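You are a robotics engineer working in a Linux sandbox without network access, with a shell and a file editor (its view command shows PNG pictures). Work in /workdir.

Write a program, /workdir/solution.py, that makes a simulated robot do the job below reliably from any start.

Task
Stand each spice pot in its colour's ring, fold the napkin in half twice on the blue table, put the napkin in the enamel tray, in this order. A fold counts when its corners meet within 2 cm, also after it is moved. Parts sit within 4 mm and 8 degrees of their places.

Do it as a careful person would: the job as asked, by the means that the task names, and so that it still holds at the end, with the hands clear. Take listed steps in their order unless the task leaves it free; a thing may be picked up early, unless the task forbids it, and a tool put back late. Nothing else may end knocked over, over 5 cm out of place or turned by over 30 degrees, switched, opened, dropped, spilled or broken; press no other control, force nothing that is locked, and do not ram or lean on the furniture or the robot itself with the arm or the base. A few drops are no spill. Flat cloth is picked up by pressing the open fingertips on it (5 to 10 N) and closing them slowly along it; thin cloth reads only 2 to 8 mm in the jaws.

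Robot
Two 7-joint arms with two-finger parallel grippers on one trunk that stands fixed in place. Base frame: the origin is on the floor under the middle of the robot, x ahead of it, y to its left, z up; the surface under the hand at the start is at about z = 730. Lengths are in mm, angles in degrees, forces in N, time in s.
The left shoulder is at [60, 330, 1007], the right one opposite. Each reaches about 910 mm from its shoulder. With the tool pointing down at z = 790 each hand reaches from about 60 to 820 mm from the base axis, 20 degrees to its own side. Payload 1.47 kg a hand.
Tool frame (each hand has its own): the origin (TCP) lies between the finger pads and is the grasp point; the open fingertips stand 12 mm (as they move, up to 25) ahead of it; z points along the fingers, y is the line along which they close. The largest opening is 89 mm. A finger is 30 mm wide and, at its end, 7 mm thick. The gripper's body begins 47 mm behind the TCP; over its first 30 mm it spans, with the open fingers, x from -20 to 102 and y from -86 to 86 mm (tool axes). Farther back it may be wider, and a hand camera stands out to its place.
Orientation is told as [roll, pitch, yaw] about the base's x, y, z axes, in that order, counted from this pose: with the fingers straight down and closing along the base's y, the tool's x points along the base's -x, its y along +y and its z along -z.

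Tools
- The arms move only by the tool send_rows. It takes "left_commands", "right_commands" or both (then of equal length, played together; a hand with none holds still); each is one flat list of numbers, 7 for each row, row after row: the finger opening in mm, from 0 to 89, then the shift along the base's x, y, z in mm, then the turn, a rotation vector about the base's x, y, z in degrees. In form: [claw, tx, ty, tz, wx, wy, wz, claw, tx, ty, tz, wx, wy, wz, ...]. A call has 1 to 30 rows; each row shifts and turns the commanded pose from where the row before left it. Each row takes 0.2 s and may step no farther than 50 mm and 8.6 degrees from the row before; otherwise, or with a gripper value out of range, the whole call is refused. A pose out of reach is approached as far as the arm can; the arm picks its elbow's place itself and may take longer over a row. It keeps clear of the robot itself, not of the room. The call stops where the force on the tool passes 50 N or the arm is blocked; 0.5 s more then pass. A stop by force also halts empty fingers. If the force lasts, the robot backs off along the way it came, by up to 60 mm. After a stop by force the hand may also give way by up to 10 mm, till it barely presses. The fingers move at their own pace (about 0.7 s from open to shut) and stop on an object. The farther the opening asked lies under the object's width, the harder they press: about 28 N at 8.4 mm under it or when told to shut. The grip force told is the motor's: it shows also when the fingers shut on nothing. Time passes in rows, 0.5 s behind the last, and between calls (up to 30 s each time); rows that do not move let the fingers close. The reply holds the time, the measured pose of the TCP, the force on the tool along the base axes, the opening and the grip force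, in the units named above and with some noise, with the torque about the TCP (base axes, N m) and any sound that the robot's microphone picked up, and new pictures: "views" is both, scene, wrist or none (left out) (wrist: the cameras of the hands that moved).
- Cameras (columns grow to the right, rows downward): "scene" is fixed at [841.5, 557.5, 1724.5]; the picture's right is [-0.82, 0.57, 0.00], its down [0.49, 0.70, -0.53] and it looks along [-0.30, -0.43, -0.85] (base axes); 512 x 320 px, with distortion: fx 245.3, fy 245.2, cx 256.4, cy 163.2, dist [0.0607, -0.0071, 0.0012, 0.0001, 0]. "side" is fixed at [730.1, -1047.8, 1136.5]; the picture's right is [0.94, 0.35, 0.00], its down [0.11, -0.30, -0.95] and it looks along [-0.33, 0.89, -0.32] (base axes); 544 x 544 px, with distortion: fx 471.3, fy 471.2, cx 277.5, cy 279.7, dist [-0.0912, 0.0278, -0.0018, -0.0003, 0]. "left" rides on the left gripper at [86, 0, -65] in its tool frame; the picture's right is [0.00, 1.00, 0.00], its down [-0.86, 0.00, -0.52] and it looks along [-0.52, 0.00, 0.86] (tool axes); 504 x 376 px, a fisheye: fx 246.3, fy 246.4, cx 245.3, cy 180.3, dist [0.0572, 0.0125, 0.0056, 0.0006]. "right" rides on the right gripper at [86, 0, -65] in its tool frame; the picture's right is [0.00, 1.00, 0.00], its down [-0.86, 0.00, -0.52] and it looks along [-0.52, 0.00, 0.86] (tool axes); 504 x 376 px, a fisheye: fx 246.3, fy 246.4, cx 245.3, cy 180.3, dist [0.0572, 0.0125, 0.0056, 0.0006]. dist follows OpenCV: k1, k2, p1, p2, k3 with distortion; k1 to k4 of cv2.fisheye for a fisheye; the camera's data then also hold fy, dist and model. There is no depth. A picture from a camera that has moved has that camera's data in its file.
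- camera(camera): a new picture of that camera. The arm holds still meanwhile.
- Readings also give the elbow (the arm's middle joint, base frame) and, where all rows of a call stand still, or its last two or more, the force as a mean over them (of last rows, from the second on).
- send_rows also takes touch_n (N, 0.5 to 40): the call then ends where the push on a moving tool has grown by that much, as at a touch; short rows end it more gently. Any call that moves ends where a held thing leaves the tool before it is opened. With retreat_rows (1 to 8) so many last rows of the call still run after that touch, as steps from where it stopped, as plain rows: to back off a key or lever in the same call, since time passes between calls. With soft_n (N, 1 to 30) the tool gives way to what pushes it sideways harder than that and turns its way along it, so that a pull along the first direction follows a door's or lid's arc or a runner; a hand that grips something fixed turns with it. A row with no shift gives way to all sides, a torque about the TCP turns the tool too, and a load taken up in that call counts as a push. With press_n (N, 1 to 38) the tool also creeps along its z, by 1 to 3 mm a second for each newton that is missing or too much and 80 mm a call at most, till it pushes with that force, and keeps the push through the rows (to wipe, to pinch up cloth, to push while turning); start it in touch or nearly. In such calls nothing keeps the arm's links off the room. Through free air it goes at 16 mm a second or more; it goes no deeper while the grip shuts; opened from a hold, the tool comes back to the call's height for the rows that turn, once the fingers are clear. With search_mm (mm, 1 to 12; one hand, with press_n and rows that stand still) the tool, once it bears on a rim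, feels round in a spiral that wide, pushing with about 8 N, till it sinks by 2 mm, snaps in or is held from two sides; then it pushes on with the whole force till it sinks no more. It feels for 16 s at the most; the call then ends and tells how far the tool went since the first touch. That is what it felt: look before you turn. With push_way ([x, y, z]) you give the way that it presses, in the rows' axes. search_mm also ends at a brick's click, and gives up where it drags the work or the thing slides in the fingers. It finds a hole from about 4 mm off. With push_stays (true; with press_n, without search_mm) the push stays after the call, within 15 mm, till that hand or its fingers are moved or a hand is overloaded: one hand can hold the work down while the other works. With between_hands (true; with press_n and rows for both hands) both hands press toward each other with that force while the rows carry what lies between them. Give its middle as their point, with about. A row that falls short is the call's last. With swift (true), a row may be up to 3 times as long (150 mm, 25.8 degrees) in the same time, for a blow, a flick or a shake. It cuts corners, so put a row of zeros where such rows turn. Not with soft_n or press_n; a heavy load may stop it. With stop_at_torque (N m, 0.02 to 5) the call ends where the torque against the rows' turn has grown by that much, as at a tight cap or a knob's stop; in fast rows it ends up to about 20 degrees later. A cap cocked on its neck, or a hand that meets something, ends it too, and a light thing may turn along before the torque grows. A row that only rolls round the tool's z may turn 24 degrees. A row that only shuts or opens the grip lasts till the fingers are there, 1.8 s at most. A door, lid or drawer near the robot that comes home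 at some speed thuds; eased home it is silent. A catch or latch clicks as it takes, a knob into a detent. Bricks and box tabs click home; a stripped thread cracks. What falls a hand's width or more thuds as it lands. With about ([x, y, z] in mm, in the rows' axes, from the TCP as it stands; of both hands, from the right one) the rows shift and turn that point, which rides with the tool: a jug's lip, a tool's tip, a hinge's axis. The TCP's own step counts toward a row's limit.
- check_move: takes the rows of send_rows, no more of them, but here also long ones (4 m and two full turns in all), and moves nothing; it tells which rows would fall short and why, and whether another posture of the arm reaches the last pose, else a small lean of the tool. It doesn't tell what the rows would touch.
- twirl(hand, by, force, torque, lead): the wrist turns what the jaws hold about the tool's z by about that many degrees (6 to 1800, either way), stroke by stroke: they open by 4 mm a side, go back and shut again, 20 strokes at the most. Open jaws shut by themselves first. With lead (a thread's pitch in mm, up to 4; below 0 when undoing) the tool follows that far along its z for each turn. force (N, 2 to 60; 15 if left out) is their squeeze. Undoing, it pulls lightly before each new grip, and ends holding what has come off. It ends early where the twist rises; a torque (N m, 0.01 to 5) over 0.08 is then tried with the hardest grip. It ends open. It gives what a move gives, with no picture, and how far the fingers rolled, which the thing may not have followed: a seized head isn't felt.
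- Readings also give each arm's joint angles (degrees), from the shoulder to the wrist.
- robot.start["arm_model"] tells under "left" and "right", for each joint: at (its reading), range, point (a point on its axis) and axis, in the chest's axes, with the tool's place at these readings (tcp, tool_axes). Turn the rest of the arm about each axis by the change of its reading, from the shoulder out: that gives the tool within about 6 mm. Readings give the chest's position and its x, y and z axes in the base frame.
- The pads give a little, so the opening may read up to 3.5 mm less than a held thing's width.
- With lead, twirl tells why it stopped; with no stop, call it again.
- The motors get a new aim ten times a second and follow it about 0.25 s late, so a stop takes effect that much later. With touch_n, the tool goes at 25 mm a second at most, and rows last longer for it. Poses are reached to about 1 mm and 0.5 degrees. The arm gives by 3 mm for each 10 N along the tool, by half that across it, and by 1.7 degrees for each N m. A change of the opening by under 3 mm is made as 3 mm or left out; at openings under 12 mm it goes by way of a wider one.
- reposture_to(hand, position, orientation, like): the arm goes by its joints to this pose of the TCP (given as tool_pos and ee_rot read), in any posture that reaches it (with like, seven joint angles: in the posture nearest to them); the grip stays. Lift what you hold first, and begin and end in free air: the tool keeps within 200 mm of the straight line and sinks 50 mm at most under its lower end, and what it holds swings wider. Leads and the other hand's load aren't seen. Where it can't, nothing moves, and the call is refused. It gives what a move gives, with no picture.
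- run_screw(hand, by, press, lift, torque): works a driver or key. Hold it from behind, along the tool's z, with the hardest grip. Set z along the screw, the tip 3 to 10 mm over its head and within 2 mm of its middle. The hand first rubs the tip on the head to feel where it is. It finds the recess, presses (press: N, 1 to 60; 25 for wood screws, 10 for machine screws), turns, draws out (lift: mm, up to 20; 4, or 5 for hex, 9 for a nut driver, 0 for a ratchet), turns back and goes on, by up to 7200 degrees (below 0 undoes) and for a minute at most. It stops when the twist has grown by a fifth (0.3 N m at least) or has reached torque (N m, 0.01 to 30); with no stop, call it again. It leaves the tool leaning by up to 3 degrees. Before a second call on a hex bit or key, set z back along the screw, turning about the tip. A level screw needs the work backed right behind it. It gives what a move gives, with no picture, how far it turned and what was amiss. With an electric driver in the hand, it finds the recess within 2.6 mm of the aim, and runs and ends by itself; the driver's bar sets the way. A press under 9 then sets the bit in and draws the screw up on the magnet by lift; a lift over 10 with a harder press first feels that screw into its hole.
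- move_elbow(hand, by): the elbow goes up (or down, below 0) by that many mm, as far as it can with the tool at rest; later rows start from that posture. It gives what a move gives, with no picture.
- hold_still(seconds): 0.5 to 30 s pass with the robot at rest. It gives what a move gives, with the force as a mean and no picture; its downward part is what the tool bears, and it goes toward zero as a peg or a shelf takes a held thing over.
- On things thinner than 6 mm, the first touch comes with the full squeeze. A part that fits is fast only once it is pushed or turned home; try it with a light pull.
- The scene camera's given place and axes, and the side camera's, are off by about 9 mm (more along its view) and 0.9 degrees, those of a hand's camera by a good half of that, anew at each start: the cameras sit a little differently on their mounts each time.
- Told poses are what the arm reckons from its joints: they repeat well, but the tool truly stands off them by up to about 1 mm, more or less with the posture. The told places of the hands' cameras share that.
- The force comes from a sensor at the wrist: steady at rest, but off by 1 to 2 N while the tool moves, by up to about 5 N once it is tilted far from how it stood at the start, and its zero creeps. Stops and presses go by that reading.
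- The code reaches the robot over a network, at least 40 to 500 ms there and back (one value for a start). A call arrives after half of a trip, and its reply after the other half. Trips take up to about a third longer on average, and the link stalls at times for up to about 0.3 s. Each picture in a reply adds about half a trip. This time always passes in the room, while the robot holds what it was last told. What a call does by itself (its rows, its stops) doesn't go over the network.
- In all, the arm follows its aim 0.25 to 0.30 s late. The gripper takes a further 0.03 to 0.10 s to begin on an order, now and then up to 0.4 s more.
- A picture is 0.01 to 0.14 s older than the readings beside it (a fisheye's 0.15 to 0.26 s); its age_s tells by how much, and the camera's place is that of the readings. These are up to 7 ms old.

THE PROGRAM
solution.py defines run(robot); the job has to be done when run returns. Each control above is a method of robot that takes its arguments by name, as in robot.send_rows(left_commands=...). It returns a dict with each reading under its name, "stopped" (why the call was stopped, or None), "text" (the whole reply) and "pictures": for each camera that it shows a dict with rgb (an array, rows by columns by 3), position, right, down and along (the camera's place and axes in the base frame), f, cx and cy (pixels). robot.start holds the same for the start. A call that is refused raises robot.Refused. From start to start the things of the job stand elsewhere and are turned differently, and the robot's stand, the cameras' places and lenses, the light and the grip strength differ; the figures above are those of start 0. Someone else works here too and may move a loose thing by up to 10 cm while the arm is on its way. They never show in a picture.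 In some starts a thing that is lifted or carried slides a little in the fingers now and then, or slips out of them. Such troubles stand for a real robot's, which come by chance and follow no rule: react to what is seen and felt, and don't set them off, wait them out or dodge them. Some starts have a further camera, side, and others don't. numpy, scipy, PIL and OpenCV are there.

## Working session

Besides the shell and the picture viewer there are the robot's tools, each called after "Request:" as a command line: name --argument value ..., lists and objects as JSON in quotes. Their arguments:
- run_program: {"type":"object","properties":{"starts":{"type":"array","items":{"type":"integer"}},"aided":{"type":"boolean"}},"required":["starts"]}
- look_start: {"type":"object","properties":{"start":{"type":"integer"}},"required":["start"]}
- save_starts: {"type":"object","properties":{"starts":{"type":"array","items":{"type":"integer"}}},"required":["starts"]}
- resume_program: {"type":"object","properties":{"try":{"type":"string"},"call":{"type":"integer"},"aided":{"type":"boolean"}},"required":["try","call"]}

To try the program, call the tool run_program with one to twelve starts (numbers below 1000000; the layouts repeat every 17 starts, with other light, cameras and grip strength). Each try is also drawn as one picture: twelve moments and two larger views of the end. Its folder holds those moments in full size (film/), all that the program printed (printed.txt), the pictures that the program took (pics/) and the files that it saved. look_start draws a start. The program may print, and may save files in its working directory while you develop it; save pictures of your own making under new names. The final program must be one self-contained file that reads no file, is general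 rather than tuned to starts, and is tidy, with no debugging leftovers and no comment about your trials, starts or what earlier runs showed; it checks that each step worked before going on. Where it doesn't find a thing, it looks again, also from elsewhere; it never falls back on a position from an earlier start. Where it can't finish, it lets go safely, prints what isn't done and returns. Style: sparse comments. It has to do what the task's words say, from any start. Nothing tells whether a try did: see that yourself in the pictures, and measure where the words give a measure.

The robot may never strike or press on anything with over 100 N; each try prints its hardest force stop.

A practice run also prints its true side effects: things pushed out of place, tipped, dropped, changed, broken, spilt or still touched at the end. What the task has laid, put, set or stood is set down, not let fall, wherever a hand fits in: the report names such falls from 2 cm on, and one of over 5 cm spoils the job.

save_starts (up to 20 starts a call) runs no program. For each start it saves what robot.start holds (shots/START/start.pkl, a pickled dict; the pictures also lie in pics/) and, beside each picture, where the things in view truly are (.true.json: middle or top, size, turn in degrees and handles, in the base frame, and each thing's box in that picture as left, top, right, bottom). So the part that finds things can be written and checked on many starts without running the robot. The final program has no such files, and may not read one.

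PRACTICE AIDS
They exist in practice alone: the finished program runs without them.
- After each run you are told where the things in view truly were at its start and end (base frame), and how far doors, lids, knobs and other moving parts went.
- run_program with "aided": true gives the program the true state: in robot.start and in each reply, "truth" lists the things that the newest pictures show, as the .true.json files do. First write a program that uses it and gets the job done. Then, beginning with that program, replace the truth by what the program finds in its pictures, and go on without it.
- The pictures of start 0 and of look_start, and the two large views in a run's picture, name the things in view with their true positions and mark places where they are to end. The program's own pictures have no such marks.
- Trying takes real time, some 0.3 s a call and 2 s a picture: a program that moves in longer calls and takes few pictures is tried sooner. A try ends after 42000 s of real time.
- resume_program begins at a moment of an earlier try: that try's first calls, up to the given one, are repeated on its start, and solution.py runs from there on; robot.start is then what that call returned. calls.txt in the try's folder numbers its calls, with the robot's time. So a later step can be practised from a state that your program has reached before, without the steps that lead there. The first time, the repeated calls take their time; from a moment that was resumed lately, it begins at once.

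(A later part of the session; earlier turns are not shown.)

```bash
cd /workdir && cat m6_cloth.py m8_run.py
```

```text
ELBOW, COURSE = 140, 56
DEEP, MARGIN, FLAP, LEAD, OVERLAP = 44, 12, 52, 5, 3
OUT = np.array([1.0, 0.0])
DESCENT = ((156, 92), (86, 92), (36, 58), (8, 36), (0, 28), (0, 19), (0, 11))
ASTRAY = "a hand could not get over the napkin"


class Cloth:
    """Two-handed work on the napkin. Pairs of points list the left hand's first."""

    def __init__(self, rig):
        self.rig = rig

    def holds(self, hands=HANDS):
        return all(0.5 < self.rig.gap(h) < 16 for h in hands)

    def span(self):
        return norm(self.fingertips("left") - self.fingertips("right"))

    def middle(self):
        return (self.fingertips("left") + self.fingertips("right")) / 2

    def fingertips(self, hand):
        return (self.rig.place(hand) + self.rig.axes(hand)[:, 2] * reach_of_tips(0))[:2]

    def hover(self, spots, angles, opening):
        """Both hands come to stand over their spots."""
        rig, z = self.rig, TABLE + 110
        rig.rise(HANDS)
        if any(norm(self.fingertips(h) - s) > 90 or abs(wrap(heading(rig.axes(h)[:, 0]) - a)) > 45
               for h, s, a in zip(HANDS, spots, angles)):
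            if abs(wrap(angles[0])) < 45:
                self.line_up(spots, angles, z + 30)
            else:
                if norm(rig.place("right")[:2] - spots[0]) < 260:
                    rig.rest("right")
                for hand, spot, angle in zip(HANDS, [spots[0], spots[1] - [0, 60]], angles):
                    need(rig.swing(hand, *rig.reaching(hand, spot, z + 30, angle)[:2]), ASTRAY)
        need(rig.move({h: [rig.reaching(h, s, z, a, opening)] for h, s, a in zip(HANDS, spots, angles)}), ASTRAY)

    def line_up(self, spots, angles, z):
        """One hand behind the other: the left elbow must stand outward to pass over the right wrist."""
        rig = self.rig
        rig.rest("right")
        need(rig.swing("left", *tips(spots[0], z, angles[0])[:2], elbow=ELBOW), ASTRAY)
        need(rig.swing("right", *tips([spots[1][0], min(spots[1][1] - 200, -100)], z, angles[1])[:2], wrist=-100), ASTRAY)

    def alight(self, poses, z):
        """The hands feel their way down till they are z above these poses."""
        goals = {h: [(place + z * UP, axes, opening)] for h, (place, axes, opening) in zip(HANDS, poses)}
        self.rig.move(goals, touch_n=10)
        need(all(norm(self.rig.place(h) - goals[h][0][0]) < 8 for h in HANDS), "the fingers could not be set on the napkin")

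    def close(self, pose, opening, floor, force):
        """Presses the open fingertips down and shuts them slowly; pose(k, width) is hand k's pose."""
        rig = self.rig
        self.alight([pose(0, opening), pose(1, opening)], floor + 3)
        for push in sorted({min(force, 9), force}):
            rig.rows({h: [[opening, *STILL]] * 4 for h in HANDS}, press_n=push)
        widths = np.linspace(opening, 16, int(round((opening - 16) / 6)) + 1)
        rows = {h: [] for h in HANDS}
        for k, hand in enumerate(HANDS):
            rows[hand] += [row(pose(k, wide), pose(k, narrow)) for wide, narrow in zip(widths, widths[1:])]
            drift = (pose(k, 10)[0] - pose(k, 16)[0]) * [1, 1, 0]
            rows[hand] += [[0, *drift, 0, 0, 0]] * 2 + [[0, *STILL]] * 6
        rig.rows(rows, press_n=force)
        rig.rows({h: [[0, 0, 0, 1.8, 0, 0, 0]] * 4 + [[0, *STILL]] * 3 for h in HANDS})  # the fingers jam while they bear
        need(self.holds(), "a pinch caught no cloth")

    def pinch(self, spots, inward, opening=46, floor=TABLE + 1, lean=0, force=8):
        """Both fingers of each hand stand on the cloth and close along `inward`."""
        angles = [heading(across(n) * np.sign(across(n) @ (s - np.mean(spots, 0)))) for s, n in zip(spots, inward)]
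        self.hover(spots, angles, opening)
        self.close(lambda k, width: tips(spots[k], width / 2 * np.sin(np.radians(lean)), angles[k], width,
                                         lean, heading(inward[k])), opening, floor, force)

    def scoop(self, ends, inward, step):
        """One finger pins the doubled cloth inside its edge; the other, `step` lower, brings both layers' edges in from outside."""
        along = unit(ends[0] - ends[1])
        pins = [end - SIDE[h] * MARGIN * along + DEEP * inward for h, end in zip(HANDS, ends)]
        angles, opening = [heading(along), heading(-along)], DEEP + 11

        def pose(k, width):
            lean = np.degrees(np.arcsin(step / (max(width, 16) + 7)))
            return tips(pins[k] - inward * width / 2, step / 2, angles[k], width, lean, heading(inward))

        self.hover([p - inward * opening / 2 for p in pins], angles, opening)
        self.close(pose, opening, TABLE + 1, 9)

    def abreast(self, hand, span, middle, z, angle, opening=0):
        """A hand's pose, `angle` being the heading from the right hand to the left."""
        return self.rig.reaching(hand, middle + SIDE[hand] * span / 2 * way(angle), z, angle + 90 - 90 * SIDE[hand], opening)

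    def travel(self, path, span, step):
        return self.rig.move({h: [self.abreast(h, span, *stop) for stop in path] for h in HANDS}, step=step)

    def carry(self, path, span, step=25):
        moved = self.travel(path, span, step)
        need(self.holds(), "the napkin slipped from the fingers")
        need(moved, "the hands were stopped while carrying the napkin")

    def tauten(self):
        apart = at(unit(self.fingertips("left") - self.fingertips("right")), 0) * 3
        count = int(np.clip((NAPKIN - self.span()) / 6, 1, 30))
        self.rig.rows({h: [[0, *(SIDE[h] * apart), 0, 0, 0]] * count for h in HANDS}, touch_n=2)
        need(self.holds(), "the napkin slipped from the fingers")
        return self.span() - 3

    def lay(self, end, ahead, length):
        """Hangs the held edge out taut and draws the cloth down along `ahead`, until the hands are low over `end`."""
        start = end - ahead * (length + 15)
        self.carry([(start - 20 * ahead, TABLE + length + 26, 90)], self.span(), step=45)
        span = self.tauten()
        stops = [(-25, length + 4), (30, length - 24), (length - 25, 40), (length + 22, 30)]
        self.carry([(start + s * ahead, TABLE + z, 90) for s, z in stops], span, step=35)
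        return span

    def drop_edge(self, end, ahead, span):
        """Lets go of an edge that was laid down turned over."""
        rig = self.rig
        self.carry([(end + 15 * ahead, TABLE + 12, 90)], span)
        rig.grip(HANDS, 50)
        rig.move({h: [(rig.place(h) + at(20 * ahead, 60),)] for h in HANDS})

    def smooth_edge(self, end, forward, span):
        """Lets go of an edge by undoing its pinches on the table."""
        rig = self.rig
        self.carry([(end, TABLE + 2, 90)], span, step=10)
        rig.rows({h: [[0, *STILL]] * 3 for h in HANDS}, press_n=8)
        widths = [0, *range(12, 43, 6)]
        rig.rows({h: [[b, forward * (b - a) / 2, SIDE[h] * (b - a) / 6, reach_of_tips(b) - reach_of_tips(a), 0, 0, 0]
                      for a, b in zip(widths, widths[1:])] + [[widths[-1], *STILL]] for h in HANDS}, press_n=8)
        rig.rows({h: [[widths[-1], 0, 0, dz, 0, 0, 0] for dz in (10, 30, 30)] for h in HANDS})

    def stretch(self, ends, inward, shifts):
        """Presses the ends of an edge flat and draws them along the table by `shifts`."""
        rig, along = self.rig, unit(ends[0] - ends[1])
        spots = [end - SIDE[h] * 14 * along + 21 * inward for h, end in zip(HANDS, ends)]
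        angles = [heading(along), heading(-along)]
        self.hover(spots, angles, 24)
        self.alight([tips(s, TABLE, a, 24) for s, a in zip(spots, angles)], 6)
        rig.rows({h: [[24, *STILL]] * 5 for h in HANDS}, press_n=7)
        rig.rows({h: [[24, *(shift / 6), 0, 0, 0, 0]] * 6 + [[24, *STILL]] * 8 for h, shift in zip(HANDS, shifts)}, press_n=9)
        rig.rows({h: [[24, 0, 0, dz, 0, 0, 0] for dz in (10, 40, 40)] for h in HANDS})

    def double(self, ends, crease, ahead):
        """Lifts the cloth by the ends of its middle line till its halves hang together, and lays it down so."""
        along, end = unit(ends[0] - ends[1]), crease - 36 * ahead
        self.pinch([ends[0] - 14 * along, ends[1] + 14 * along], [across(along)] * 2)
        self.carry([(self.middle(), TABLE + 175, heading(along))], self.span(), 35)
        self.drop_edge(end, ahead, self.lay(end, ahead, 149))

    def arc(self, landing, angle):
        """The way of a turned edge from its highest point down to `landing`."""
        return [(landing + s * way(angle + 90), TABLE + z, angle) for s, z in DESCENT]

    def raise_edge(self, angle):
        """Begins to turn the scooped edge over; gives the hands' span."""
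        start, span = self.middle(), self.span()
        self.carry([(start + s * way(angle - 90), TABLE + z, angle) for s, z in ((8, 21), (33, 55))], span)
        return span

    def sweep_edge(self, ahead, span):
        """Lets go of a turned edge, sweeps its flap over and strokes it out."""
        middle, angle = self.middle(), heading(self.fingertips("left") - self.fingertips("right"))
        sweep = [(6, 0, 12), (12, 0, 24), (20, 8, 24), (50, 8, 24), (55, 50, 24), (-26, 50, 24), (-26, -3, 24)]
        for stops in (sweep[:2], sweep[2:]):
            self.travel([(middle + ahead * s, TABLE + 9 + dz, angle, width) for s, dz, width in stops], span, 20)
        self.stroke_out(ahead)

    def stroke_out(self, ahead):
        """One finger pins the cloth while the other strokes the edge out."""
        rig, widths = self.rig, [self.rig.claw["left"], *range(30, 79, 6)]
        rig.rows({h: [[widths[0], *STILL]] * 4 for h in HANDS}, press_n=8)
        rig.rows({h: [[b, *(ahead * (b - a) / 2), reach_of_tips(b) - reach_of_tips(a), 0, 0, 0]
                      for a, b in zip(widths, widths[1:])] + [[widths[-1], *STILL]] * 10 for h in HANDS}, press_n=8)
        rig.rows({h: [[widths[-1], 0, 0, dz, 0, 0, 0] for dz in (10, 30, 40)] for h in HANDS})

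    def lay_alone(self, hand, middle):
        """One hand lays what it holds across the table."""
        rig = self.rig
        rig.move({hand: [rig.reaching(hand, middle + [0, SIDE[hand] * y], TABLE + z, SIDE[hand] * 90)
                         for y, z in ((-130, 340), (-60, 280), (130, 40), (150, 8))]}, step=35)

    def squeeze(self, corner, out, floor):
        """The left fingers stand on either side of a corner that points along `out`, and gather it; gives their place and heading."""
        rig, spot = self.rig, corner - 25 * way(out)
        angle = rig.bearing("left", spot) + 50 + wrap(out - rig.bearing("left", spot) - 50, 180)
        poses = [tips(spot, floor, angle, width) for width in np.linspace(84, 16, 12)]
        rig.rise(["left"])
        need(rig.swing("left", poses[0][0] + 120 * UP, poses[0][1]) and rig.go("left", poses[0][0] + 32 * UP, *poses[0][1:])
             and rig.go("left", poses[0][0] + 4 * UP, touch_n=5), ASTRAY)
        rig.rows({"left": [[84, *STILL]] * 5}, press_n=4)
        rig.rows({"left": [row(a, b) for a, b in zip(poses, poses[1:])] + [[0, *STILL]] * 8}, press_n=4)
        rig.rows({"left": [[0, 0, 0, 1, 0, 0, 0]] * 4 + [[0, *STILL]] * 3})
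        need(self.holds(["left"]), "a pinch caught no cloth")
        return spot, angle

    def drag_in(self, corner, out, tray):
        """Draws the folded napkin by its closed corner over a corner of the tray, its loose corners trailing."""
        rig, outside = self.rig, tray.inset(corner) < 0
        spot, angle = self.squeeze(corner, out, TABLE if outside else TRAY_FLOOR)
        course = COURSE - wrap(COURSE - tray.angle - 45, 90)
        twist, ahead = wrap(course - out), way(course)
        path = [tips(spot + 20 * way(course + twist / 4), TABLE + 15, angle + twist / 4),
                tips(spot + 60 * way(course + twist / 8), RIM + 12, angle + twist * 2 / 3)] * int(outside)
        path += [tips(tray.centre + s * ahead, RIM + z, angle + twist) for s, z in ((-150, 18), (0, 16), (70, -4), (95, -17))
                 if s > min((spot - tray.centre) @ ahead, 90)]
        need(rig.move({"left": path}, step=12) and self.holds(["left"]), "the napkin slipped from the fingers")
        rig.rows({"left": [[width, *STILL] for width in (15, 30, 45)] + [[45, 0, 0, 30, 0, 0, 0]] * 3})
def run(robot):
    rig, undone = Rig(robot), []
    eyes = Eyes(rig)
    spices = Spices(rig, eyes)

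    def attempt(step):
        try:
            step()
            return True
        except (Trouble, robot.Refused) as trouble:
            undone.append(str(trouble))
            return False

    if attempt(spices.calibrate):
        standing = attempt(spices.stand_pots)
        linen = Linen(rig, eyes, spices.stand)
        attempt(linen.fold_and_put_away)
        attempt(linen.return_tray)
        if standing:
            attempt(spices.check)
    else:
        undone.append("neither the pots nor the napkin were touched")
    for hand in HANDS:
        rig.rest(hand)
    print("Not done: " + "; ".join(undone) if undone else "Done.")
```

```bash
cd /workdir && cat m7_job.py
```

```text
NEAR_LEFT, FAR_LEFT, FAR_RIGHT, NEAR_RIGHT = range(4)
MEET, PATIENCE = 20, 1100
SIGNS = np.array([[1, -1], [-1, -1], [-1, 1], [1, 1]])


class Linen:
    """Takes the napkin from the tray, spreads and folds it near the table's edge, and puts it back."""

    def __init__(self, rig, eyes, stand):
        self.rig, self.eyes, self.cloth, self.stand = rig, eyes, Cloth(rig), stand[:2]
        self.tray = self.home = None
        self.done, self.side, self.scoops = 0, -1, cycle((0.5, 1.65))

    def look(self, spot, distance=440):
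        """A view of this spot; a near one is from straight above."""
        self.rig.rest("right")
        self.rig.rise(["left"])
        if self.rig.claw["left"] != OPEN:
            self.rig.grip(["left"], OPEN)
        slant, tilt = (26, 0) if distance > 380 else (15, 15)
        return self.eyes.look("left", at(spot, TABLE), distance, -self.rig.bearing("left", spot), slant, tilt)

    def survey(self):
        """Finds the table's edges and the tray, and chooses where to work."""
        eyes = self.eyes
        for view in filter(None, (self.look(spot, 400) for spot in [(380, 50), (380, 420), (580, 300)])):
            eyes.chart(view)
        labels, _ = ndi.label(ndi.binary_opening(eyes.bare, iterations=2))
        top = eyes.places[labels == 1 + np.bincount(labels.ravel())[1:].argmax()]
        self.edge, self.left = np.sort(top[:, 0])[60] + 5, np.sort(top[:, 1])[-40] - 5
        clear = STAND + 35 + NAPKIN / 2
        if self.stand[1] + clear > 175:
            self.push_stand(40)
        middle = max(self.stand[1] + clear, min(35, self.left - 485))
        self.centre = np.array([max(250, self.edge + 25) + NAPKIN / 2, middle])
        self.see_tray(Tray([580, 290], -90))
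        print("   ## plan", self.edge, self.left, self.centre)

    def push_stand(self, by):
        """Makes room: eases the spice stand to the right with two fingertips."""
        rig, start = self.rig, self.stand + [0, STAND + 20]
        poses = [tips(start - [0, s], TABLE + z, 90, 50, 8, -90) for s, z in ((0, 130), (0, 30), (0, 4), (by + 9, 4), (by, 4), (by, 130))]
        if rig.swing("left", *poses[0][:2]) and rig.move({"left": poses[1:3]}, touch_n=4):
            rig.move({"left": poses[3:]}, step=8)
            self.stand = self.stand - [0, by]

    def see_tray(self, guess):
        for shift in ([0, 0], [-120, 0], [100, 100], [0, -180]):
            view = self.look(guess.centre + shift, 400)
            if found := view and find_tray(view, guess, 210):
                self.tray = found
                print("   ## tray", found.centre, found.angle)
                return view
        raise Trouble("the tray was not found")

    def take_tray(self):
        """The left hand takes the tray by a wall."""
        rig = self.rig
        for _ in range(5):
            guess = self.tray
            rig.rise(["left"])
            need(rig.swing("left", *guess.handle(RIM + 150)[:2]), "the hand could not get over the tray")
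            self.tray = find_tray(self.eyes.view("left"), guess, 110)
            if self.tray is None:
                self.see_tray(guess)
            elif norm(self.tray.centre - guess.centre) < 25:
                print("   ## tray", self.tray.centre, self.tray.angle)
                if rig.move({"left": [self.tray.handle(RIM + 46, 24)]}) and rig.move({"left": [self.tray.handle(RIM + 14)]}, touch_n=6):
                    rig.grip(["left"], 0)
                    if 1.5 < rig.gap("left") < 9:
                        return
                rig.grip(["left"], 24)
                rig.rise(["left"])
                rig.grip(["left"], OPEN)
        raise Trouble("the fingers did not get round the tray's wall")

    def slide_tray(self, end):
        """Slides the tray to `end`, turning it well clear of the table's edges; gives a view of it there."""
        rig = self.rig
        for _ in range(4):
            self.take_tray()
            self.home, tray = self.home or self.tray, self.tray
            path = [end]
            if abs(end.angle - tray.angle) > 25:
                x, y = (tray.centre + end.centre) / 2
                path.insert(0, Tray([max(x, self.edge + 180), min(y, self.left - 170)], (tray.angle + end.angle) / 2 - 10))
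            rig.move({"left": [pose.handle(RIM + 14.5) for pose in path]}, step=20)
            axes = rig.axes("left")
            angle = tray.angle + wrap(heading(axes[:, 0]) - 90 - tray.angle)
            rig.grip(["left"], 24)
            view = self.see_tray(Tray(rig.place("left")[:2] + TRAY * way(angle), angle))
            if norm(self.tray.centre - end.centre) < 12 and abs(self.tray.angle - end.angle) < 6:
                return view
        raise Trouble("the tray did not follow the hand")

    def on_table(self, places):
        return ((places[..., 0] > self.edge + 6) & (places[..., 1] < self.left - 6) & (self.tray.inset(places) < -3)
                & (np.linalg.norm(places - self.stand, axis=-1) > STAND + 8))

    def see_napkin(self, spot=None, distance=440):
        """The napkin as it lies on the table, or None."""
        spot = self.centre if spot is None else spot
        for _ in range(3):
            view = self.look(spot, distance)
            napkin = view and find_napkin(view, spot, 300, self.on_table)
            if not napkin or napkin.whole:
                break
            spot = napkin.middle
        print("   ## napkin", napkin and (round(napkin.area, 2), napkin.whole, napkin.corners().round().astype(int).tolist()))
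        return napkin

    def lift_out(self):
        """Brings the tray near, takes the napkin by its near corners and draws it out onto the table."""
        cloth = self.cloth
        view = self.slide_tray(Tray([self.edge + 140, min(max(385, self.centre[1] + 280), 430, self.left - 175)], -180))
        tray = self.tray
        napkin = find_napkin(view, tray.centre, 150, lambda places: tray.inset(places) > -5, TRAY_FLOOR + 2, 0.5)
        need(napkin, "the napkin was not found")
        axes = np.array([way(tray.angle), way(tray.angle - 90)])
        corners = [axes @ (napkin.extreme([1, SIDE[h]] @ axes) - tray.centre) for h in HANDS]
        print("   ## in tray", np.array(corners).round().tolist(), napkin.area)
        spots = [tray.centre + [min(u - 31, 77), SIDE[h] * np.clip(SIDE[h] * v - 14, 66, 92)] @ axes for h, (u, v) in zip(HANDS, corners)]
        cloth.pinch(spots, [-axes[0]] * 2, 42, TRAY_FLOOR + 1, lean=3, force=9)
        middle, span = cloth.middle(), cloth.span()
        cloth.carry([(middle, TABLE + 85, 90)], span, 45)
        cloth.carry([(middle + [20, -40], TABLE + 250, 90), (middle + [30, -140], TABLE + 330, 90)], span + 50 * (napkin.area > 0.33), 45)
        end = np.array([self.centre[0] + 145, max(min(self.centre[1], tray.centre[1] - TRAY - 175), self.stand[1] + STAND + 192)])
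        cloth.drop_edge(end, OUT, cloth.lay(end, OUT, 300))
        self.side = -1

    def best_edge(self, napkin, side):
        """The two corners to lift next, the left first: the napkin's own if they show, and rather those on this `side` along x."""
        choices = []
        for (score, left), (other, right) in permutations(napkin.points(), 2):
            skew, inward = abs(wrap(heading(left - right) - 90)), across(unit(right - left))
            inward *= np.sign(inward @ (napkin.middle - left))
            if skew < 60 and 150 < norm(left - right) < NAPKIN + 12:
                beyond = max(((left - napkin.outline) @ inward).max() - 25, 0)
                choices.append((score + other + 0.5 * (inward[0] * side < 0) - skew / 90 - beyond / 100, left, right, inward))
        need(choices, "no edge of the napkin could be taken")
        return max(choices, key=lambda choice: choice[0])[1:]

    def lay_again(self, napkin):
        """Lifts the napkin by one edge and lays it out."""
        cloth = self.cloth
        *corners, inward = self.best_edge(napkin, self.side)
        spots, closings = zip(*(napkin.hold(corner, inward) for corner in corners))
        print("   ## edge", np.array(corners).round().tolist(), np.array(spots).round().tolist(), [round(heading(c)) for c in closings])
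        cloth.pinch(spots, closings)
        side, angle, middle, span = -np.sign(inward[0]), heading(spots[0] - spots[1]), cloth.middle(), cloth.span() - 10
        end = self.centre + [130 if side > 0 else -117, 0]
        cloth.carry([(middle, TABLE + 50, angle), ((middle + end - [side * 309, 0]) / 2, TABLE + 200, (angle + 90) / 2)], span, 45)
        cloth.smooth_edge(end, side, cloth.lay(end, side * OUT, 294))
        self.side = -side

    def spread(self):
        """Leaves the napkin flat and square to the table, and the tray out of its way."""
        for _ in range(9):
            napkin, clear = self.see_napkin(), self.centre[1] + NAPKIN / 2 + TRAY + 45
            if not napkin:
                self.lift_out()
            elif self.tray.centre[1] < clear - 8:
                self.slide_tray(Tray([self.edge + 140, clear + 5], -180))
            elif napkin.flat() and np.abs(np.abs(napkin.corners() - self.centre) - NAPKIN / 2).max() < 45:
                return napkin
            else:
                self.lay_again(napkin)
        raise Trouble("the napkin could not be spread out")

    def inward(self, corners, k):
        """The two square ways into the napkin from corner k: along x, then along y."""
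        ahead = unit(corners[FAR_LEFT] + corners[FAR_RIGHT] - corners[NEAR_LEFT] - corners[NEAR_RIGHT])
        ahead = unit(ahead + across(unit(corners[NEAR_RIGHT] + corners[FAR_RIGHT] - corners[NEAR_LEFT] - corners[FAR_LEFT])))
        return np.array([ahead, across(ahead)]) * SIGNS[k][:, None]

    def see_hems(self, napkin):
        """Notes for each corner of the flat napkin how far from its two edges the first stripes lie."""
        corners, even, votes = napkin.corners(), NAPKIN % PITCH / 2, 0
        for k, corner in enumerate(corners):
            inward = self.inward(corners, k)
            hems = [d @ (napkin.stripes(corner + 42 * inward.sum(0), heading(d))[2] - corner) for d in inward]
            votes += SIGNS[k] * wrap(np.array(hems) - even, PITCH)
        print("   ## hems", votes / 4)
        self.hems = even + STRIPE / 2 * SIGNS * np.sign(votes)

    def parting(self, napkin, k, hems):
        return napkin.parting(self.inward(napkin.corners(), k), hems)

    def see_lag(self, inward):
        """While the turned edge is held low: how far short of the corner ahead the left hand's corner would fall."""
        view, tip = self.eyes.view("left"), self.cloth.fingertips("left")
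        below = find_napkin(view, tip - 50 * inward[1], 65, lambda p: self.on_table(p) & ((tip - p) @ inward[1] > 10), least=50)
        above = find_napkin(view, tip + [-30, 100] @ inward, 110, lambda p: self.on_table(p) & ((p - tip) @ inward[1] > 10), TABLE + 7, least=500)
        if not (below and above):
            return np.array([0, -25])  # the fingers hide that corner
        corner, stripe = below.extreme(-inward.sum(0)), above.stripes(tip + [8, 30] @ inward, heading(inward[1]), 10)[2]
        short = inward @ (tip - corner) - [MARGIN - 2, DEEP]
        rough = (short[1] + 2 * ((above.outline - corner) @ inward[1]).max() - NAPKIN - 26) / 2
        short[1] = rough + wrap(inward[1] @ (stripe - corner) - self.hems[NEAR_LEFT, 1] - rough, PITCH)
        print("   ## lag", corner, inward @ (tip - corner), short, round(rough))
        return short

    def slack(self, napkin):
        """How far each corner of the flat napkin must be drawn for it to lie square and without puckers."""
        corners, shifts = napkin.corners(), np.zeros((4, 2))
        ahead, left = axes = self.inward(corners, NEAR_RIGHT)
        places = corners @ left
        shifts[:, 1] = (places.max() + places.min()) / 2 - SIGNS[:, 1] * (NAPKIN / 2 + 1) - places
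        for side in ([NEAR_LEFT, FAR_LEFT], [NEAR_RIGHT, FAR_RIGHT]):
            middle = corners[side].mean(0) + 14 * SIGNS[side[0], 1] * left
            off = wrap(ahead @ (napkin.stripes(middle, heading(ahead))[2] - middle) + NAPKIN / 2 - self.hems[side[0], 0], PITCH)
            shifts[side, 0] = -SIGNS[side, 0] * np.clip(NAPKIN / 2 - 3 - np.abs((corners[side] - middle) @ ahead - off), 0, 20)
        return shifts @ axes

    def square_up(self, napkin):
        self.see_hems(napkin)
        for leeway in (8, 13):
            for ends in ([NEAR_LEFT, NEAR_RIGHT], [FAR_LEFT, FAR_RIGHT]):
                corners, shifts = napkin.corners(), self.slack(napkin)[ends]
                print("   ## shifts", shifts.round().astype(int).tolist())
                if np.abs(shifts).max() > leeway:
                    self.cloth.stretch(corners[ends], self.inward(corners, ends[0])[0], shifts)
                    napkin = self.see_napkin()
                    need(napkin and napkin.flat(), "the napkin does not lie flat")
        return napkin

    def fold_once(self):
        corners = self.square_up(self.spread()).corners()
        self.cloth.double([corners[:2].mean(0), corners[2:].mean(0)], self.centre - [140, 0], -OUT)
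        self.side = 1

    def see_half(self):
        napkin = self.see_napkin(self.centre - [55, 0], 360)
        print("   ## half", napkin and napkin.sides())
        self.insist(napkin and np.abs(napkin.sides() - [168, 340] * 2).max() < 20
                    and max(self.parting(napkin, k, self.hems[k]) for k in (FAR_LEFT, FAR_RIGHT)) < MEET,
                    "the first fold's corners do not meet")
        return napkin

    def insist(self, good, what):
        """Unless all is good, the folding begins anew."""
        self.done *= bool(good)
        need(good, what)

    def quartered(self, napkin, k):
        """Whether the napkin is folded twice with its corners together at the outline's corner k."""
        print("   ## quarter", napkin.sides())
        return (130 < napkin.sides().min() and napkin.sides().max() < 190
                and self.parting(napkin, k, self.hems[NEAR_LEFT, ::1 if k == FAR_RIGHT else -1]) < MEET)

    def take_edge(self, corner, inward):
        """Both hands take the doubled napkin's left edge, the left one at its loose corners."""
        back, left = inward
        self.cloth.scoop(corner + np.outer([0, 166], back), -left, next(self.scoops))
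        view = self.eyes.view("left")
        beside = view.read(view.tint, self.cloth.fingertips("left") + (grid(4, 1) + [4, 20]) @ inward, TABLE + 1)
        print("   ## beside", np.median(beside[..., 0] - beside[..., 1]))
        if np.median(beside[..., 0] - beside[..., 1]) > 0.2:
            self.cloth.stroke_out(left)
            raise Trouble("the fingers caught only the upper layer")

    def fold_again(self):
        cloth, napkin = self.cloth, self.see_half()
        corners = napkin.corners()
        back, left = inward = self.inward(corners, FAR_RIGHT)
        self.take_edge(corners[FAR_LEFT], inward)
        span = cloth.raise_edge(heading(-back))
        landing, path = corners[FAR_RIGHT] + [MARGIN - 4 + span / 2, FLAP] @ inward, []
        for _ in range(4):
            arc = cloth.arc(landing, heading(-back) + LEAD)  # the stiff crease needs the longer way
            cloth.carry(path + arc, span)
            short = self.see_lag(inward) + [0, OVERLAP]
            if np.abs(short).max() < 5:
                break
            landing, path = landing - np.clip(0.85 * short, -25, 25) @ inward, arc[3::-1]
        cloth.sweep_edge(-left, span)
        napkin = self.see_napkin(landing + 30 * left, 260)
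        self.insist(napkin and self.quartered(napkin, FAR_RIGHT), "the second fold's corners do not meet")
        self.tip = napkin.corners()[NEAR_LEFT]

    def see_tip(self):
        """Notes where the folded napkin's closed corner is; gives the way it points."""
        view = self.look(self.tip, 400)
        napkin = view and find_napkin(view, self.tip, 270, lambda p: self.on_table(p) | (self.tray.inset(p) > -4), TABLE + 4, 0.5)
        need(napkin, "the napkin was not found")
        corners = napkin.corners()
        k = np.linalg.norm(corners - self.tip, axis=1).argmin()
        self.tip = corners[k]
        return heading(corners[k] - corners[k - 2])

    def put_in(self):
        if self.tray.inset(self.tip) < 65 and (self.tip - self.tray.centre) @ way(COURSE) < 0:
            self.slide_tray(Tray(self.tip + 275 * way(COURSE), COURSE - 225))
        out = self.see_tip()
        try:
            self.cloth.drag_in(self.tip, out, self.tray)
        finally:
            if self.rig.place("left")[2] < RIM + 50:
                self.tip = self.cloth.fingertips("left") + 15 * way(COURSE)

    def set_down(self):
        """Leaves the hands empty and clear; a napkin that still hangs from one is laid on the table first."""
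        rig = self.rig
        holders = [h for h in HANDS if self.cloth.holds([h]) and rig.place(h)[2] > TABLE + 130][:1]
        for hand in sorted(HANDS, key=lambda h: h in holders):
            if hand in holders:
                rig.rest(HANDS[hand == "left"])
                self.cloth.lay_alone(hand, self.centre)
            elif self.cloth.holds([hand]):
                rig.go(hand, at(rig.place(hand), min(rig.place(hand)[2], TABLE + 40)), touch_n=3)
            rig.grip([hand], max(rig.claw[hand], 35))
            rig.rise([hand])

    def check(self):
        self.see_tray(self.tray)
        view = self.look(self.tray.centre, 260)
        napkin = view and find_napkin(view, self.tray.centre, 200, lambda places: self.tray.inset(places) > -60, TRAY_FLOOR + 4, 0.5)
        self.insist(napkin and self.tray.inset(napkin.outline).min() > -5, "the napkin does not lie within the tray")
        self.insist(self.quartered(napkin, NEAR_RIGHT), "the napkin's corners have drifted apart in the tray")

    def fold_and_put_away(self):
        self.survey()
        steps, end = [self.fold_once, self.fold_again, self.put_in, self.check], self.rig.state["t"] + PATIENCE
        while self.done < len(steps):
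            try:
                steps[self.done]()
                self.done += 1
            except Trouble as trouble:
                print("Trouble:", trouble)
                self.set_down()
                need(self.rig.state["t"] < end, f"the napkin is not folded in the tray: {trouble}")

    def return_tray(self):
        if self.home:
            self.slide_tray(self.home)
```

```bash
cd /workdir && cat m3_pots.py m5_linen.py
```

```text
POT_RADIUS, POT_HEIGHT = 15, 56
STAND, RING, RING_TOP, SEAT = 77, 18.5, TABLE + 26, TABLE + 11


def pot_outline(view, centre, axis):
    """Points on a pot's outline in the picture, and their outward normals."""
    first = unit(np.cross(axis, [1, 2, 3]))
    rim = centre + POT_RADIUS * circle(36) @ [first, np.cross(axis, first)]
    ends = view.pixels(np.vstack([rim + axis * POT_HEIGHT / 2, rim - axis * POT_HEIGHT / 2]))
    hull = cv2.convexHull(np.float32(ends))[:, 0]
    hull = np.vstack([hull, hull[:1]])
    run = np.r_[0, np.cumsum(np.linalg.norm(np.diff(hull, axis=0), axis=1))]
    points = np.stack([np.interp(np.linspace(0, run[-1], 48, endpoint=False), run, hull[:, k]) for k in (0, 1)], 1)
    normals = (np.roll(points, -1, 0) - np.roll(points, 1, 0))[:, ::-1] * [1, -1]
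    return points, normals / np.linalg.norm(normals, axis=1, keepdims=True)


def outline_fit(view, colour, centres, axis):
    """How well a pot of this colour and axis fits at each of these middles."""
    middle = centres.mean(0)
    points, normals = pot_outline(view, middle, axis)
    points = points + (view.pixels(centres) - view.pixels(middle))[:, None]
    margin = max(2.2, 2.5 * view.focal[0] / norm(middle - view.place))
    inner, outer, own = points - margin * normals, points + margin * normals, view.paint(colour)
    contrast = np.minimum(np.linalg.norm(sample(view.tint, inner) - sample(view.tint, outer), axis=-1) / 0.2, 1)
    return (contrast * (0.25 + 0.75 * sample(own, inner)) * (1 - sample(own, outer)) * sample(view.clear, inner)).mean(1)


def match_pot(view, colour, centre, axis, reach):
    """The best fit within `reach` of `centre`, at its height, and where that is."""
    centres = centre + np.insert(grid(reach, reach / 10).reshape(-1, 2), 2, 0, 1)
    scores = outline_fit(view, colour, centres, axis)
    return scores.max(), np.average(centres, 0, np.exp(100 * (scores - scores.max())))


def capped(view, colour, ring):
    """Whether a cap of this colour shows where it would top a pot that stands in this ring."""
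    tints = view.read(view.tint, ring + grid(18, 1), SEAT + POT_HEIGHT)
    own = np.float32(nearest_tint(tints, [1, 1, 0.5]) == NAMES.index(colour))
    return cv2.filter2D(own, -1, spot_filter(0, 12, 1))[14:-14, 14:-14].max() > 0.75


def settle_pot(view, centre, axis):
    for _ in range(2):
        centre = at(view.ground(view.pixels(centre) + view.snap(*pot_outline(view, centre, axis)), centre[2]), centre[2])
    return centre


def pot_spots(view, colour, z):
    """Middles of the pot-sized patches of this colour."""
    places = view.place[:2] + grid(1.3 * (view.place[2] - z), 2)
    patch = view.read(view.paint(colour), places, z)
    depth = 2 * ndi.distance_transform_edt(cv2.GaussianBlur(patch, (0, 0), 1) > 0.5)
    labels, count = ndi.label(depth > 4)
    peaks = ndi.maximum_position(depth, labels, range(1, count + 1))
    return [places[p] for p in sorted(peaks, key=lambda p: -depth[p]) if 6 < depth[p] < 22][:8]


def rings_at(pose):
    """The rings' middles for the stand's x, y and turn."""
    return pose[:2] + np.vstack([[0, 0], 54 * way(pose[2] + np.arange(7) * 360 / 7).T])


def best_pose(maps, places, turns):
    """The stand's pose at which the rings' maps sum highest, and their mean there."""
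    best, step, size = (-1, None), places[1, 0, 0] - places[0, 0, 0], len(places)
    maps = [np.pad(m, 40) for m in maps]
    for angle in turns:
        starts = 40 + np.int32(np.round(rings_at(np.array([0, 0, angle])) / step))
        total = sum(m[i:i + size, j:j + size] for m, (i, j) in zip(maps, starts)) / len(maps)
        if total.max() > best[0]:
            best = total.max(), np.r_[places.reshape(-1, 2)[total.argmax()], angle]
    return best


def ring_points(view, middles):
    """Points on the crests of the rings near these middles, and how clear each is."""
    spokes, steps = circle(32), np.arange(-3.5, 3.6, 0.25)
    lines = middles[:, None, None] + spokes[:, None] * (RING + steps[:, None])
    light = view.read(cv2.GaussianBlur(view.image.max(-1), (0, 0), 0.6), lines, RING_TOP)
    height = light.max(-1) - np.maximum(light[..., 0], light[..., -1])
    crest = np.maximum(light - (light.max(-1) - 0.5 * height - 1e-3)[..., None], 0)
    points = middles[:, None] + spokes * (RING + crest @ steps / crest.sum(-1))[..., None]
    return points, np.minimum(height / 25, 1) * view.sees(points, RING_TOP)


def settle_stand(view, pose, weights=np.ones(8)):
    for _ in range(3):
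        points, clear = ring_points(view, rings_at(pose))
        misses = lambda p: np.r_[((np.linalg.norm(points - rings_at(p)[:, None], axis=-1) - RING) * clear * weights[:, None]).ravel(),
                                 0.1 * (p - pose)]
        pose = least_squares(misses, pose, loss="cauchy", f_scale=0.4).x
    return pose


def empty_stand(view):
    """The empty stand's pose, its white ring the first of the outer ones, and its rings' colours; or None."""
    places = view.place[:2] + grid(1.7 * (view.place[2] - RING_TOP), 2)
    light = view.read(np.log(view.image.max(-1) + 8), places, RING_TOP)
    crest = spot_filter(RING, 2, 2)
    ridge = cv2.filter2D(light, -1, crest) - np.maximum(*[cv2.filter2D(light, -1, spot_filter(r, 2, 2)) for r in (12, 24.5)])
    score, pose = best_pose([np.clip(ridge, 0, 0.15) * view.sees(places, RING_TOP)] * 8, places, np.arange(0, 51, 3))
    if score < 0.06 or not view.sees(pose[:2] + 76 * circle(12), RING_TOP).all():
        return None
    pose = settle_stand(view, pose)
    tints = np.median(view.read(view.tint, rings_at(pose)[:, None] + RING * circle(24), RING_TOP), 1)
    _, order = linear_sum_assignment(((tints[:, None] - list(COLOURS.values())) ** 2).sum(-1))
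    colours = [NAMES[k] for k in order]
    first = max(colours.index("white"), 1)
    return pose + [0, 0, (first - 1) * 360 / 7], colours[:1] + colours[first:] + colours[1:first]


def calibrate(views, poses, fixed=None):
    """A camera's mount, the stand's pose and the worst view's misfit, from views of the empty stand."""
    values = np.r_[np.zeros(6), poses[0] if fixed is None else fixed]
    for _ in range(2):
        crests = [ring_points(view, rings_at(pose)) for view, pose in zip(views, poses)]
        pixels = [v.pixels(np.insert(points, 2, RING_TOP, -1)) for v, (points, _) in zip(views, crests)]

        def misses(values):
            middles, out = rings_at(values[6:] if fixed is None else fixed)[:, None], []
            for view, pixel, (_, clear) in zip(views, pixels, crests):
                view.aim(values[:6])
                out.append((np.linalg.norm(view.ground(pixel, RING_TOP) - middles, axis=-1) - RING) * clear)
            return np.r_[np.arcsinh(np.ravel(out)), values[:3] * 0.5, values[3:6] * 6]

        values = least_squares(misses, values).x
        poses = [values[6:]] * len(views)
        errors = misses(values)[:-6].reshape(len(views), -1)
    return values[:6], values[6:], np.sqrt((errors ** 2).mean(1)).max()


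def find_stand(view, colours, filled):
    """The stand's pose by the colours of its rings and of the pots in them, or None."""
    places = view.place[:2] + grid(1.5 * (view.place[2] - RING_TOP), 2)
    maps = [cv2.filter2D(view.read(view.paint(c), places, z), -1, spot_filter(*shape, 2)) for c in colours
            for z, shape in [(SEAT + POT_HEIGHT, (0, 12)) if c in filled else (RING_TOP, (RING, 2))]]
    score, pose = best_pose(maps, places, range(0, 360, 3))
    return pose if score > 0.45 else None


def find_pot(view, colour, allowed, lying=False):
    """The best fit of an upright or lying pot of this colour at an allowed place: its score and middle."""
    best, z = (0, None), TABLE + (POT_RADIUS if lying else POT_HEIGHT / 2)
    for spot in filter(allowed, pot_spots(view, colour, 2 * z - TABLE)):
        for axis in np.insert(circle(24)[:12], 2, 0, 1) if lying else [UP]:
            _, centre = match_pot(view, colour, at(spot, z), axis, 25 if lying else 20)
            best = max(best, match_pot(view, colour, centre, axis, 5), key=lambda fit: fit[0])
    return best


def fit_pot(views, colour, spot):
    """Score, middle and axis of a pot near `spot`: flat or upright on the table, or else anyhow on something."""
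    def fit(spot, reach, step, lean, angle, floors):
        axis = -facing(angle, lean)[:, 2]
        rise = POT_HEIGHT / 2 * axis[2] + POT_RADIUS * norm(axis[:2])
        centres = np.vstack([np.insert(spot[:2] + grid(reach, step).reshape(-1, 2), 2, floor + rise, 1) for floor in floors])
        scores = np.mean([outline_fit(view, colour, centres, axis) for view in views], 0)
        centre = np.average(centres, 0, np.exp(100 * (scores - scores.max())))
        return scores.max() - 0.12 * (floors[0] > TABLE), centre, axis, lean, angle, floors

    raised = range(SEAT, TABLE + 47, 5)
    poses = [(0, 0, [TABLE]), (0, 0, raised)] + [(90, a, floors) for a in range(0, 180, 15) for floors in ([TABLE], raised)]
    poses += [(lean, angle, raised) for lean in (35, 65) for angle in range(0, 360, 24)]
    _, centre, _, lean, angle, floors = max((fit(spot, 30, 4, *pose) for pose in poses), key=lambda f: f[0])
    fits = [fit(centre, 5, 1, lean, angle + twist, floors) for twist in range(-15, 16, 3)]
    weights = np.exp([50 * f[0] for f in fits])
    return max(f[0] for f in fits), *(np.average([f[k] for f in fits], 0, weights) for k in (1, 2))


def holes(view, centre, axis):
    """How clearly the end that `axis` points to shows the cap's six holes."""
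    first = unit(np.cross(axis, [1, 2, 3]))
    rings = grid(3, 0.5).reshape(-1, 1, 2) + 8.5 * circle(36)
    tints = sample(view.tint, view.pixels(centre + axis * POT_HEIGHT / 2 + rings @ [first, np.cross(axis, first)]))
    waves = np.linalg.norm(np.fft.rfft(tints, axis=1), axis=-1)
    return (waves[:, 6] - waves[:, [4, 5, 7, 8]].max(1)).max()
NAPKIN, PITCH, STRIPE = 340, 40, 10
TRAY, RIM, TRAY_FLOOR = 118, TABLE + 24, TABLE + 4


class Tray:
    """Its middle, and the heading from the wall that the left hand takes toward that middle."""

    def __init__(self, centre, angle):
        self.centre, self.angle = np.asarray(centre, float), angle

    def toward(self, direction):
        return way(heading(direction) - wrap(heading(direction) - self.angle, 90))

    def handle(self, z, opening=None):
        return at(self.centre - (TRAY - 1.5) * way(self.angle), z), facing(self.angle + 90), opening

    def inset(self, places):
        """How far inside the walls these places lie."""
        return TRAY - np.abs((places - self.centre) @ np.array([way(self.angle), way(self.angle + 90)]).T).max(-1)

    def rim(self):
        """Points on the straight parts of the rim's outer edge, and their outward normals."""
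        normals = np.repeat(way(self.angle + 90 * np.arange(4)).T, 11, 0)
        return self.centre + TRAY * normals + np.tile(np.linspace(-95, 95, 11), 4)[:, None] * across(normals.T).T, normals


def find_tray(view, guess, reach):
    """The tray within `reach` of the guess, or None."""
    places = guess.centre + grid(reach + 180, 3)
    tint, seen = view.read(view.tint, places, RIM), view.sees(places, RIM)
    warmth = tint[..., 0] - tint[..., 1]
    pale = np.float32(np.where(seen, (warmth > 0.2) & (warmth < 0.55), 0.5))
    best, offsets = (0, None), grid(175, 3)
    for angle in guess.angle + np.arange(-45, 45, 3):
        inset = Tray([0, 0], angle).inset(offsets)
        bands = [np.float32(abs(inset - depth) < 4) for depth in (5, -6)]
        fit = np.prod([cv2.filter2D(m, -1, band / band.sum())[60:-60, 60:-60] for m, band in zip((pale, 1 - pale), bands)], 0)
        if fit.max() > best[0]:
            best = fit.max(), Tray(places[60:-60, 60:-60].reshape(-1, 2)[fit.argmax()], angle)
    print("   ## tray fit", round(float(best[0]), 2))
    return settle_tray(view, best[1]) if best[0] > 0.45 else None


def settle_tray(view, tray):
    steps = np.arange(-6, 6.1, 0.5)
    for _ in range(2):
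        points, normals = tray.rim()
        tint = view.read(view.tint, points[:, None] + normals[:, None] * steps[:, None], RIM)
        warm = np.clip((tint[..., 0] - tint[..., 1] - 0.1) / 0.2, 0, 1)
        edges = points + normals * (12 * warm.mean(1) - 6)[:, None]
        clear = np.maximum(warm[:, 0] - warm[:, -1], 0) * view.sees(points, RIM)
        start = np.r_[tray.centre, tray.angle, 0]
        misses = lambda p: np.r_[(Tray(p[:2], p[2]).inset(edges) - p[3]) * clear, (p - start) * [0.1, 0.1, 0.1, 2]]
        pose = least_squares(misses, start, loss="cauchy").x
        tray = Tray(pose[:2], pose[2])
    return tray


def find_napkin(view, middle, reach, allowed, z=TABLE + 2, warmth=0.24, least=2000):
    """The napkin at the `allowed` places round `middle`, as if it lay at the height z; or None."""
    places = middle + grid(reach, 1)
    tint, seen = view.read(view.tint, places, z), view.sees(places, z)
    possible = seen & allowed(places) & (abs(tint[..., 1] + 0.1) < 0.3)
    red = ndi.binary_opening(possible & (tint[..., 0] > 0.58), iterations=2)
    cloth = possible & (tint[..., 0] - tint[..., 1] > warmth) & (ndi.distance_transform_edt(~red) < 32)
    cloth |= ndi.binary_closing(red, iterations=7)
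    labels, _ = ndi.label(ndi.binary_opening(cloth, iterations=2))
    counts = np.bincount(labels[red], minlength=2)[1:]
    return Napkin(places, tint[..., 0], ndi.binary_fill_holes(labels == 1 + counts.argmax()), seen) if counts.max() > least else None


class Napkin:
    """What a view shows of the napkin, on a grid of millimetres."""

    def __init__(self, places, red, mask, seen):
        self.places, self.red, self.mask = places, red, mask
        self.area, self.middle = mask.sum() / NAPKIN ** 2, places[mask].mean(0)
        self.whole = ndi.binary_erosion(seen, iterations=3)[mask].all()
        line = max(cv2.findContours(np.uint8(mask), cv2.RETR_EXTERNAL, cv2.CHAIN_APPROX_NONE)[0], key=len)[:, 0]
        self.outline = places[line[:, 1], line[:, 0]]

    def covers(self, places):
        return sample(np.float32(self.mask), (places - self.places[0, 0])[..., ::-1])

    def extreme(self, direction):
        reach = self.outline @ unit(direction)
        return np.average(self.outline, 0, np.exp(reach - reach.max())) + 2.5 * unit(direction)

    def corners(self):
        """Near left, far left, far right, near right."""
        angle = wrap(cv2.minAreaRect(np.float32(self.outline))[2], 90)
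        return np.array([self.extreme(way(angle + a)) for a in (135, 45, -45, -135)])

    def stripes(self, spot, angle, spread=20):
        """Clarity and wave vector of the stripes round `spot` that follow each other about along `angle`, and a point on one."""
        near = self.mask & (np.linalg.norm(self.places - spot, axis=-1) < 48)
        offsets, red = (self.places[near] - spot)[::3], self.red[near][::3]
        weights = np.exp(-(offsets ** 2).sum(1) / (2 * 26 ** 2))
        white = np.average(red, 0, weights) - red
        waves = np.array([way(angle + a) / pitch for a in range(-spread, spread + 1, 2) for pitch in range(PITCH - 5, PITCH + 3)])
        sums = np.exp(2j * np.pi * waves @ offsets.T) @ (weights * white) / np.sqrt(weights @ white ** 2 * weights.sum())
        k = np.abs(sums).argmax()
        return abs(sums[k]), waves[k], spot + waves[k] * np.angle(sums[k]) / (2 * np.pi * waves[k] @ waves[k])

    def parting(self, inward, hems):
        """How far lower layers stand out beyond the top layer's corner, from which both ways `inward` lead.

        The top layer's checks are followed into the corner; `hems` say how far from its edges the first stripes lie."""
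        tip = self.extreme(-inward.sum(0))
        spot, rim = tip + 62 * inward.sum(0), self.outline[np.linalg.norm(self.outline - tip, axis=1) < 30]
        near = ndi.binary_erosion(self.mask, iterations=2) & (np.linalg.norm(self.places - tip, axis=-1) < 125)
        places, red = self.places[near][::5], self.red[near][::5]
        red = np.interp(red, np.percentile(red, [15, 85]), [0, 1])
        _, waves, points = map(np.array, zip(*(self.stripes(spot, heading(d)) for d in inward)))

        def weave(places, bend):
            a, b = ((places - spot) / 45).T
            return (PITCH * (places @ waves.T - (waves * points).sum(1)) + hems
                    + np.stack([a ** 0, a, b, a * a, a * b, b * b], -1) @ bend.reshape(6, 2))

        def misfit(bend):
            beside = np.abs(wrap(weave(places, bend) - hems, PITCH)) - STRIPE / 2 - 0.7
            return (0.5 + 0.5 * np.tanh(beside / 2.5)).prod(1) - red

        bend = np.zeros(12)
        for margin in (38, 28, 18, 10, 4, 4):
            bend[:2] -= PITCH * np.round((weave(rim, bend).min(0) + 12) / PITCH)
            used = (weave(places, bend).min(1) > margin) & (weave(places, bend).max(1) < 76 + margin)
            bend = least_squares(lambda b: np.r_[misfit(b)[used], 0.3 * b[2:]], bend).x
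        wrong = used & (np.abs(misfit(bend)) > 0.5)
        broken = max((wrong & border).sum() / max((used & border).sum(), 1) for border in weave(places, bend).T < 38)
        print("   ## parting", -weave(rim, bend).min(0), round(100 * broken))
        return PITCH if broken > 0.07 else norm(np.minimum(weave(rim, bend).min(0), 0))

    def sides(self):
        """Left, far, right, near."""
        corners = self.corners()
        return np.linalg.norm(corners - np.roll(corners, -1, 0), axis=1)

    def flat(self):
        return self.area > 0.92 and self.sides().min() > NAPKIN - 28

    def points(self):
        """The outline's sharp points, each with how much it looks like one of the napkin's own corners."""
        found, patch = [], grid(40, 4).reshape(-1, 2)
        patch = patch[np.linalg.norm(patch, axis=1) < 42]
        tips = [self.extreme(d) for d in circle(36)]
        for point in sorted(tips, key=lambda p: self.covers(p + patch).mean()):
            if all(norm(point - other) > 60 for _, other in found):
                cloth = self.covers(point + patch)
                inward = unit(cloth @ patch)
                sides = [self.stripes(point + 45 * inward, heading(inward) + a, 30) for a in (-45, 45)]
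                wedge = np.all([patch @ wave > 0 for _, wave, _ in sides], 0)
                overlap = (wedge * cloth).sum() / np.maximum(wedge, cloth).sum()
                found.append((overlap * min(sides[0][0], sides[1][0], 0.38) / 0.38, point))
        return found

    def hold(self, corner, inward):
        """The place and closing direction nearest to a corner at which both fingers stand on the cloth."""
        spots, choices = corner + grid(66, 2).reshape(-1, 2), []
        for twist in (0, -12, 12, -25, 25, -40, 40):
            closing = way(heading(inward) + twist)
            fingers = [[side * depth * closing + w * across(closing) for depth in (23, 31) for w in (-10, 0, 10)] for side in (-1, 1)]
            cover = self.covers(spots[:, None] + np.reshape(fingers, (-1, 2))).mean(1)
            cost = np.linalg.norm(spots - corner, axis=1) + abs(twist) / 4 + 150 * (1 - cover)
            choices.append((cost.min(), spots[cost.argmin()], closing))
        return min(choices, key=lambda choice: choice[0])[1:]
```

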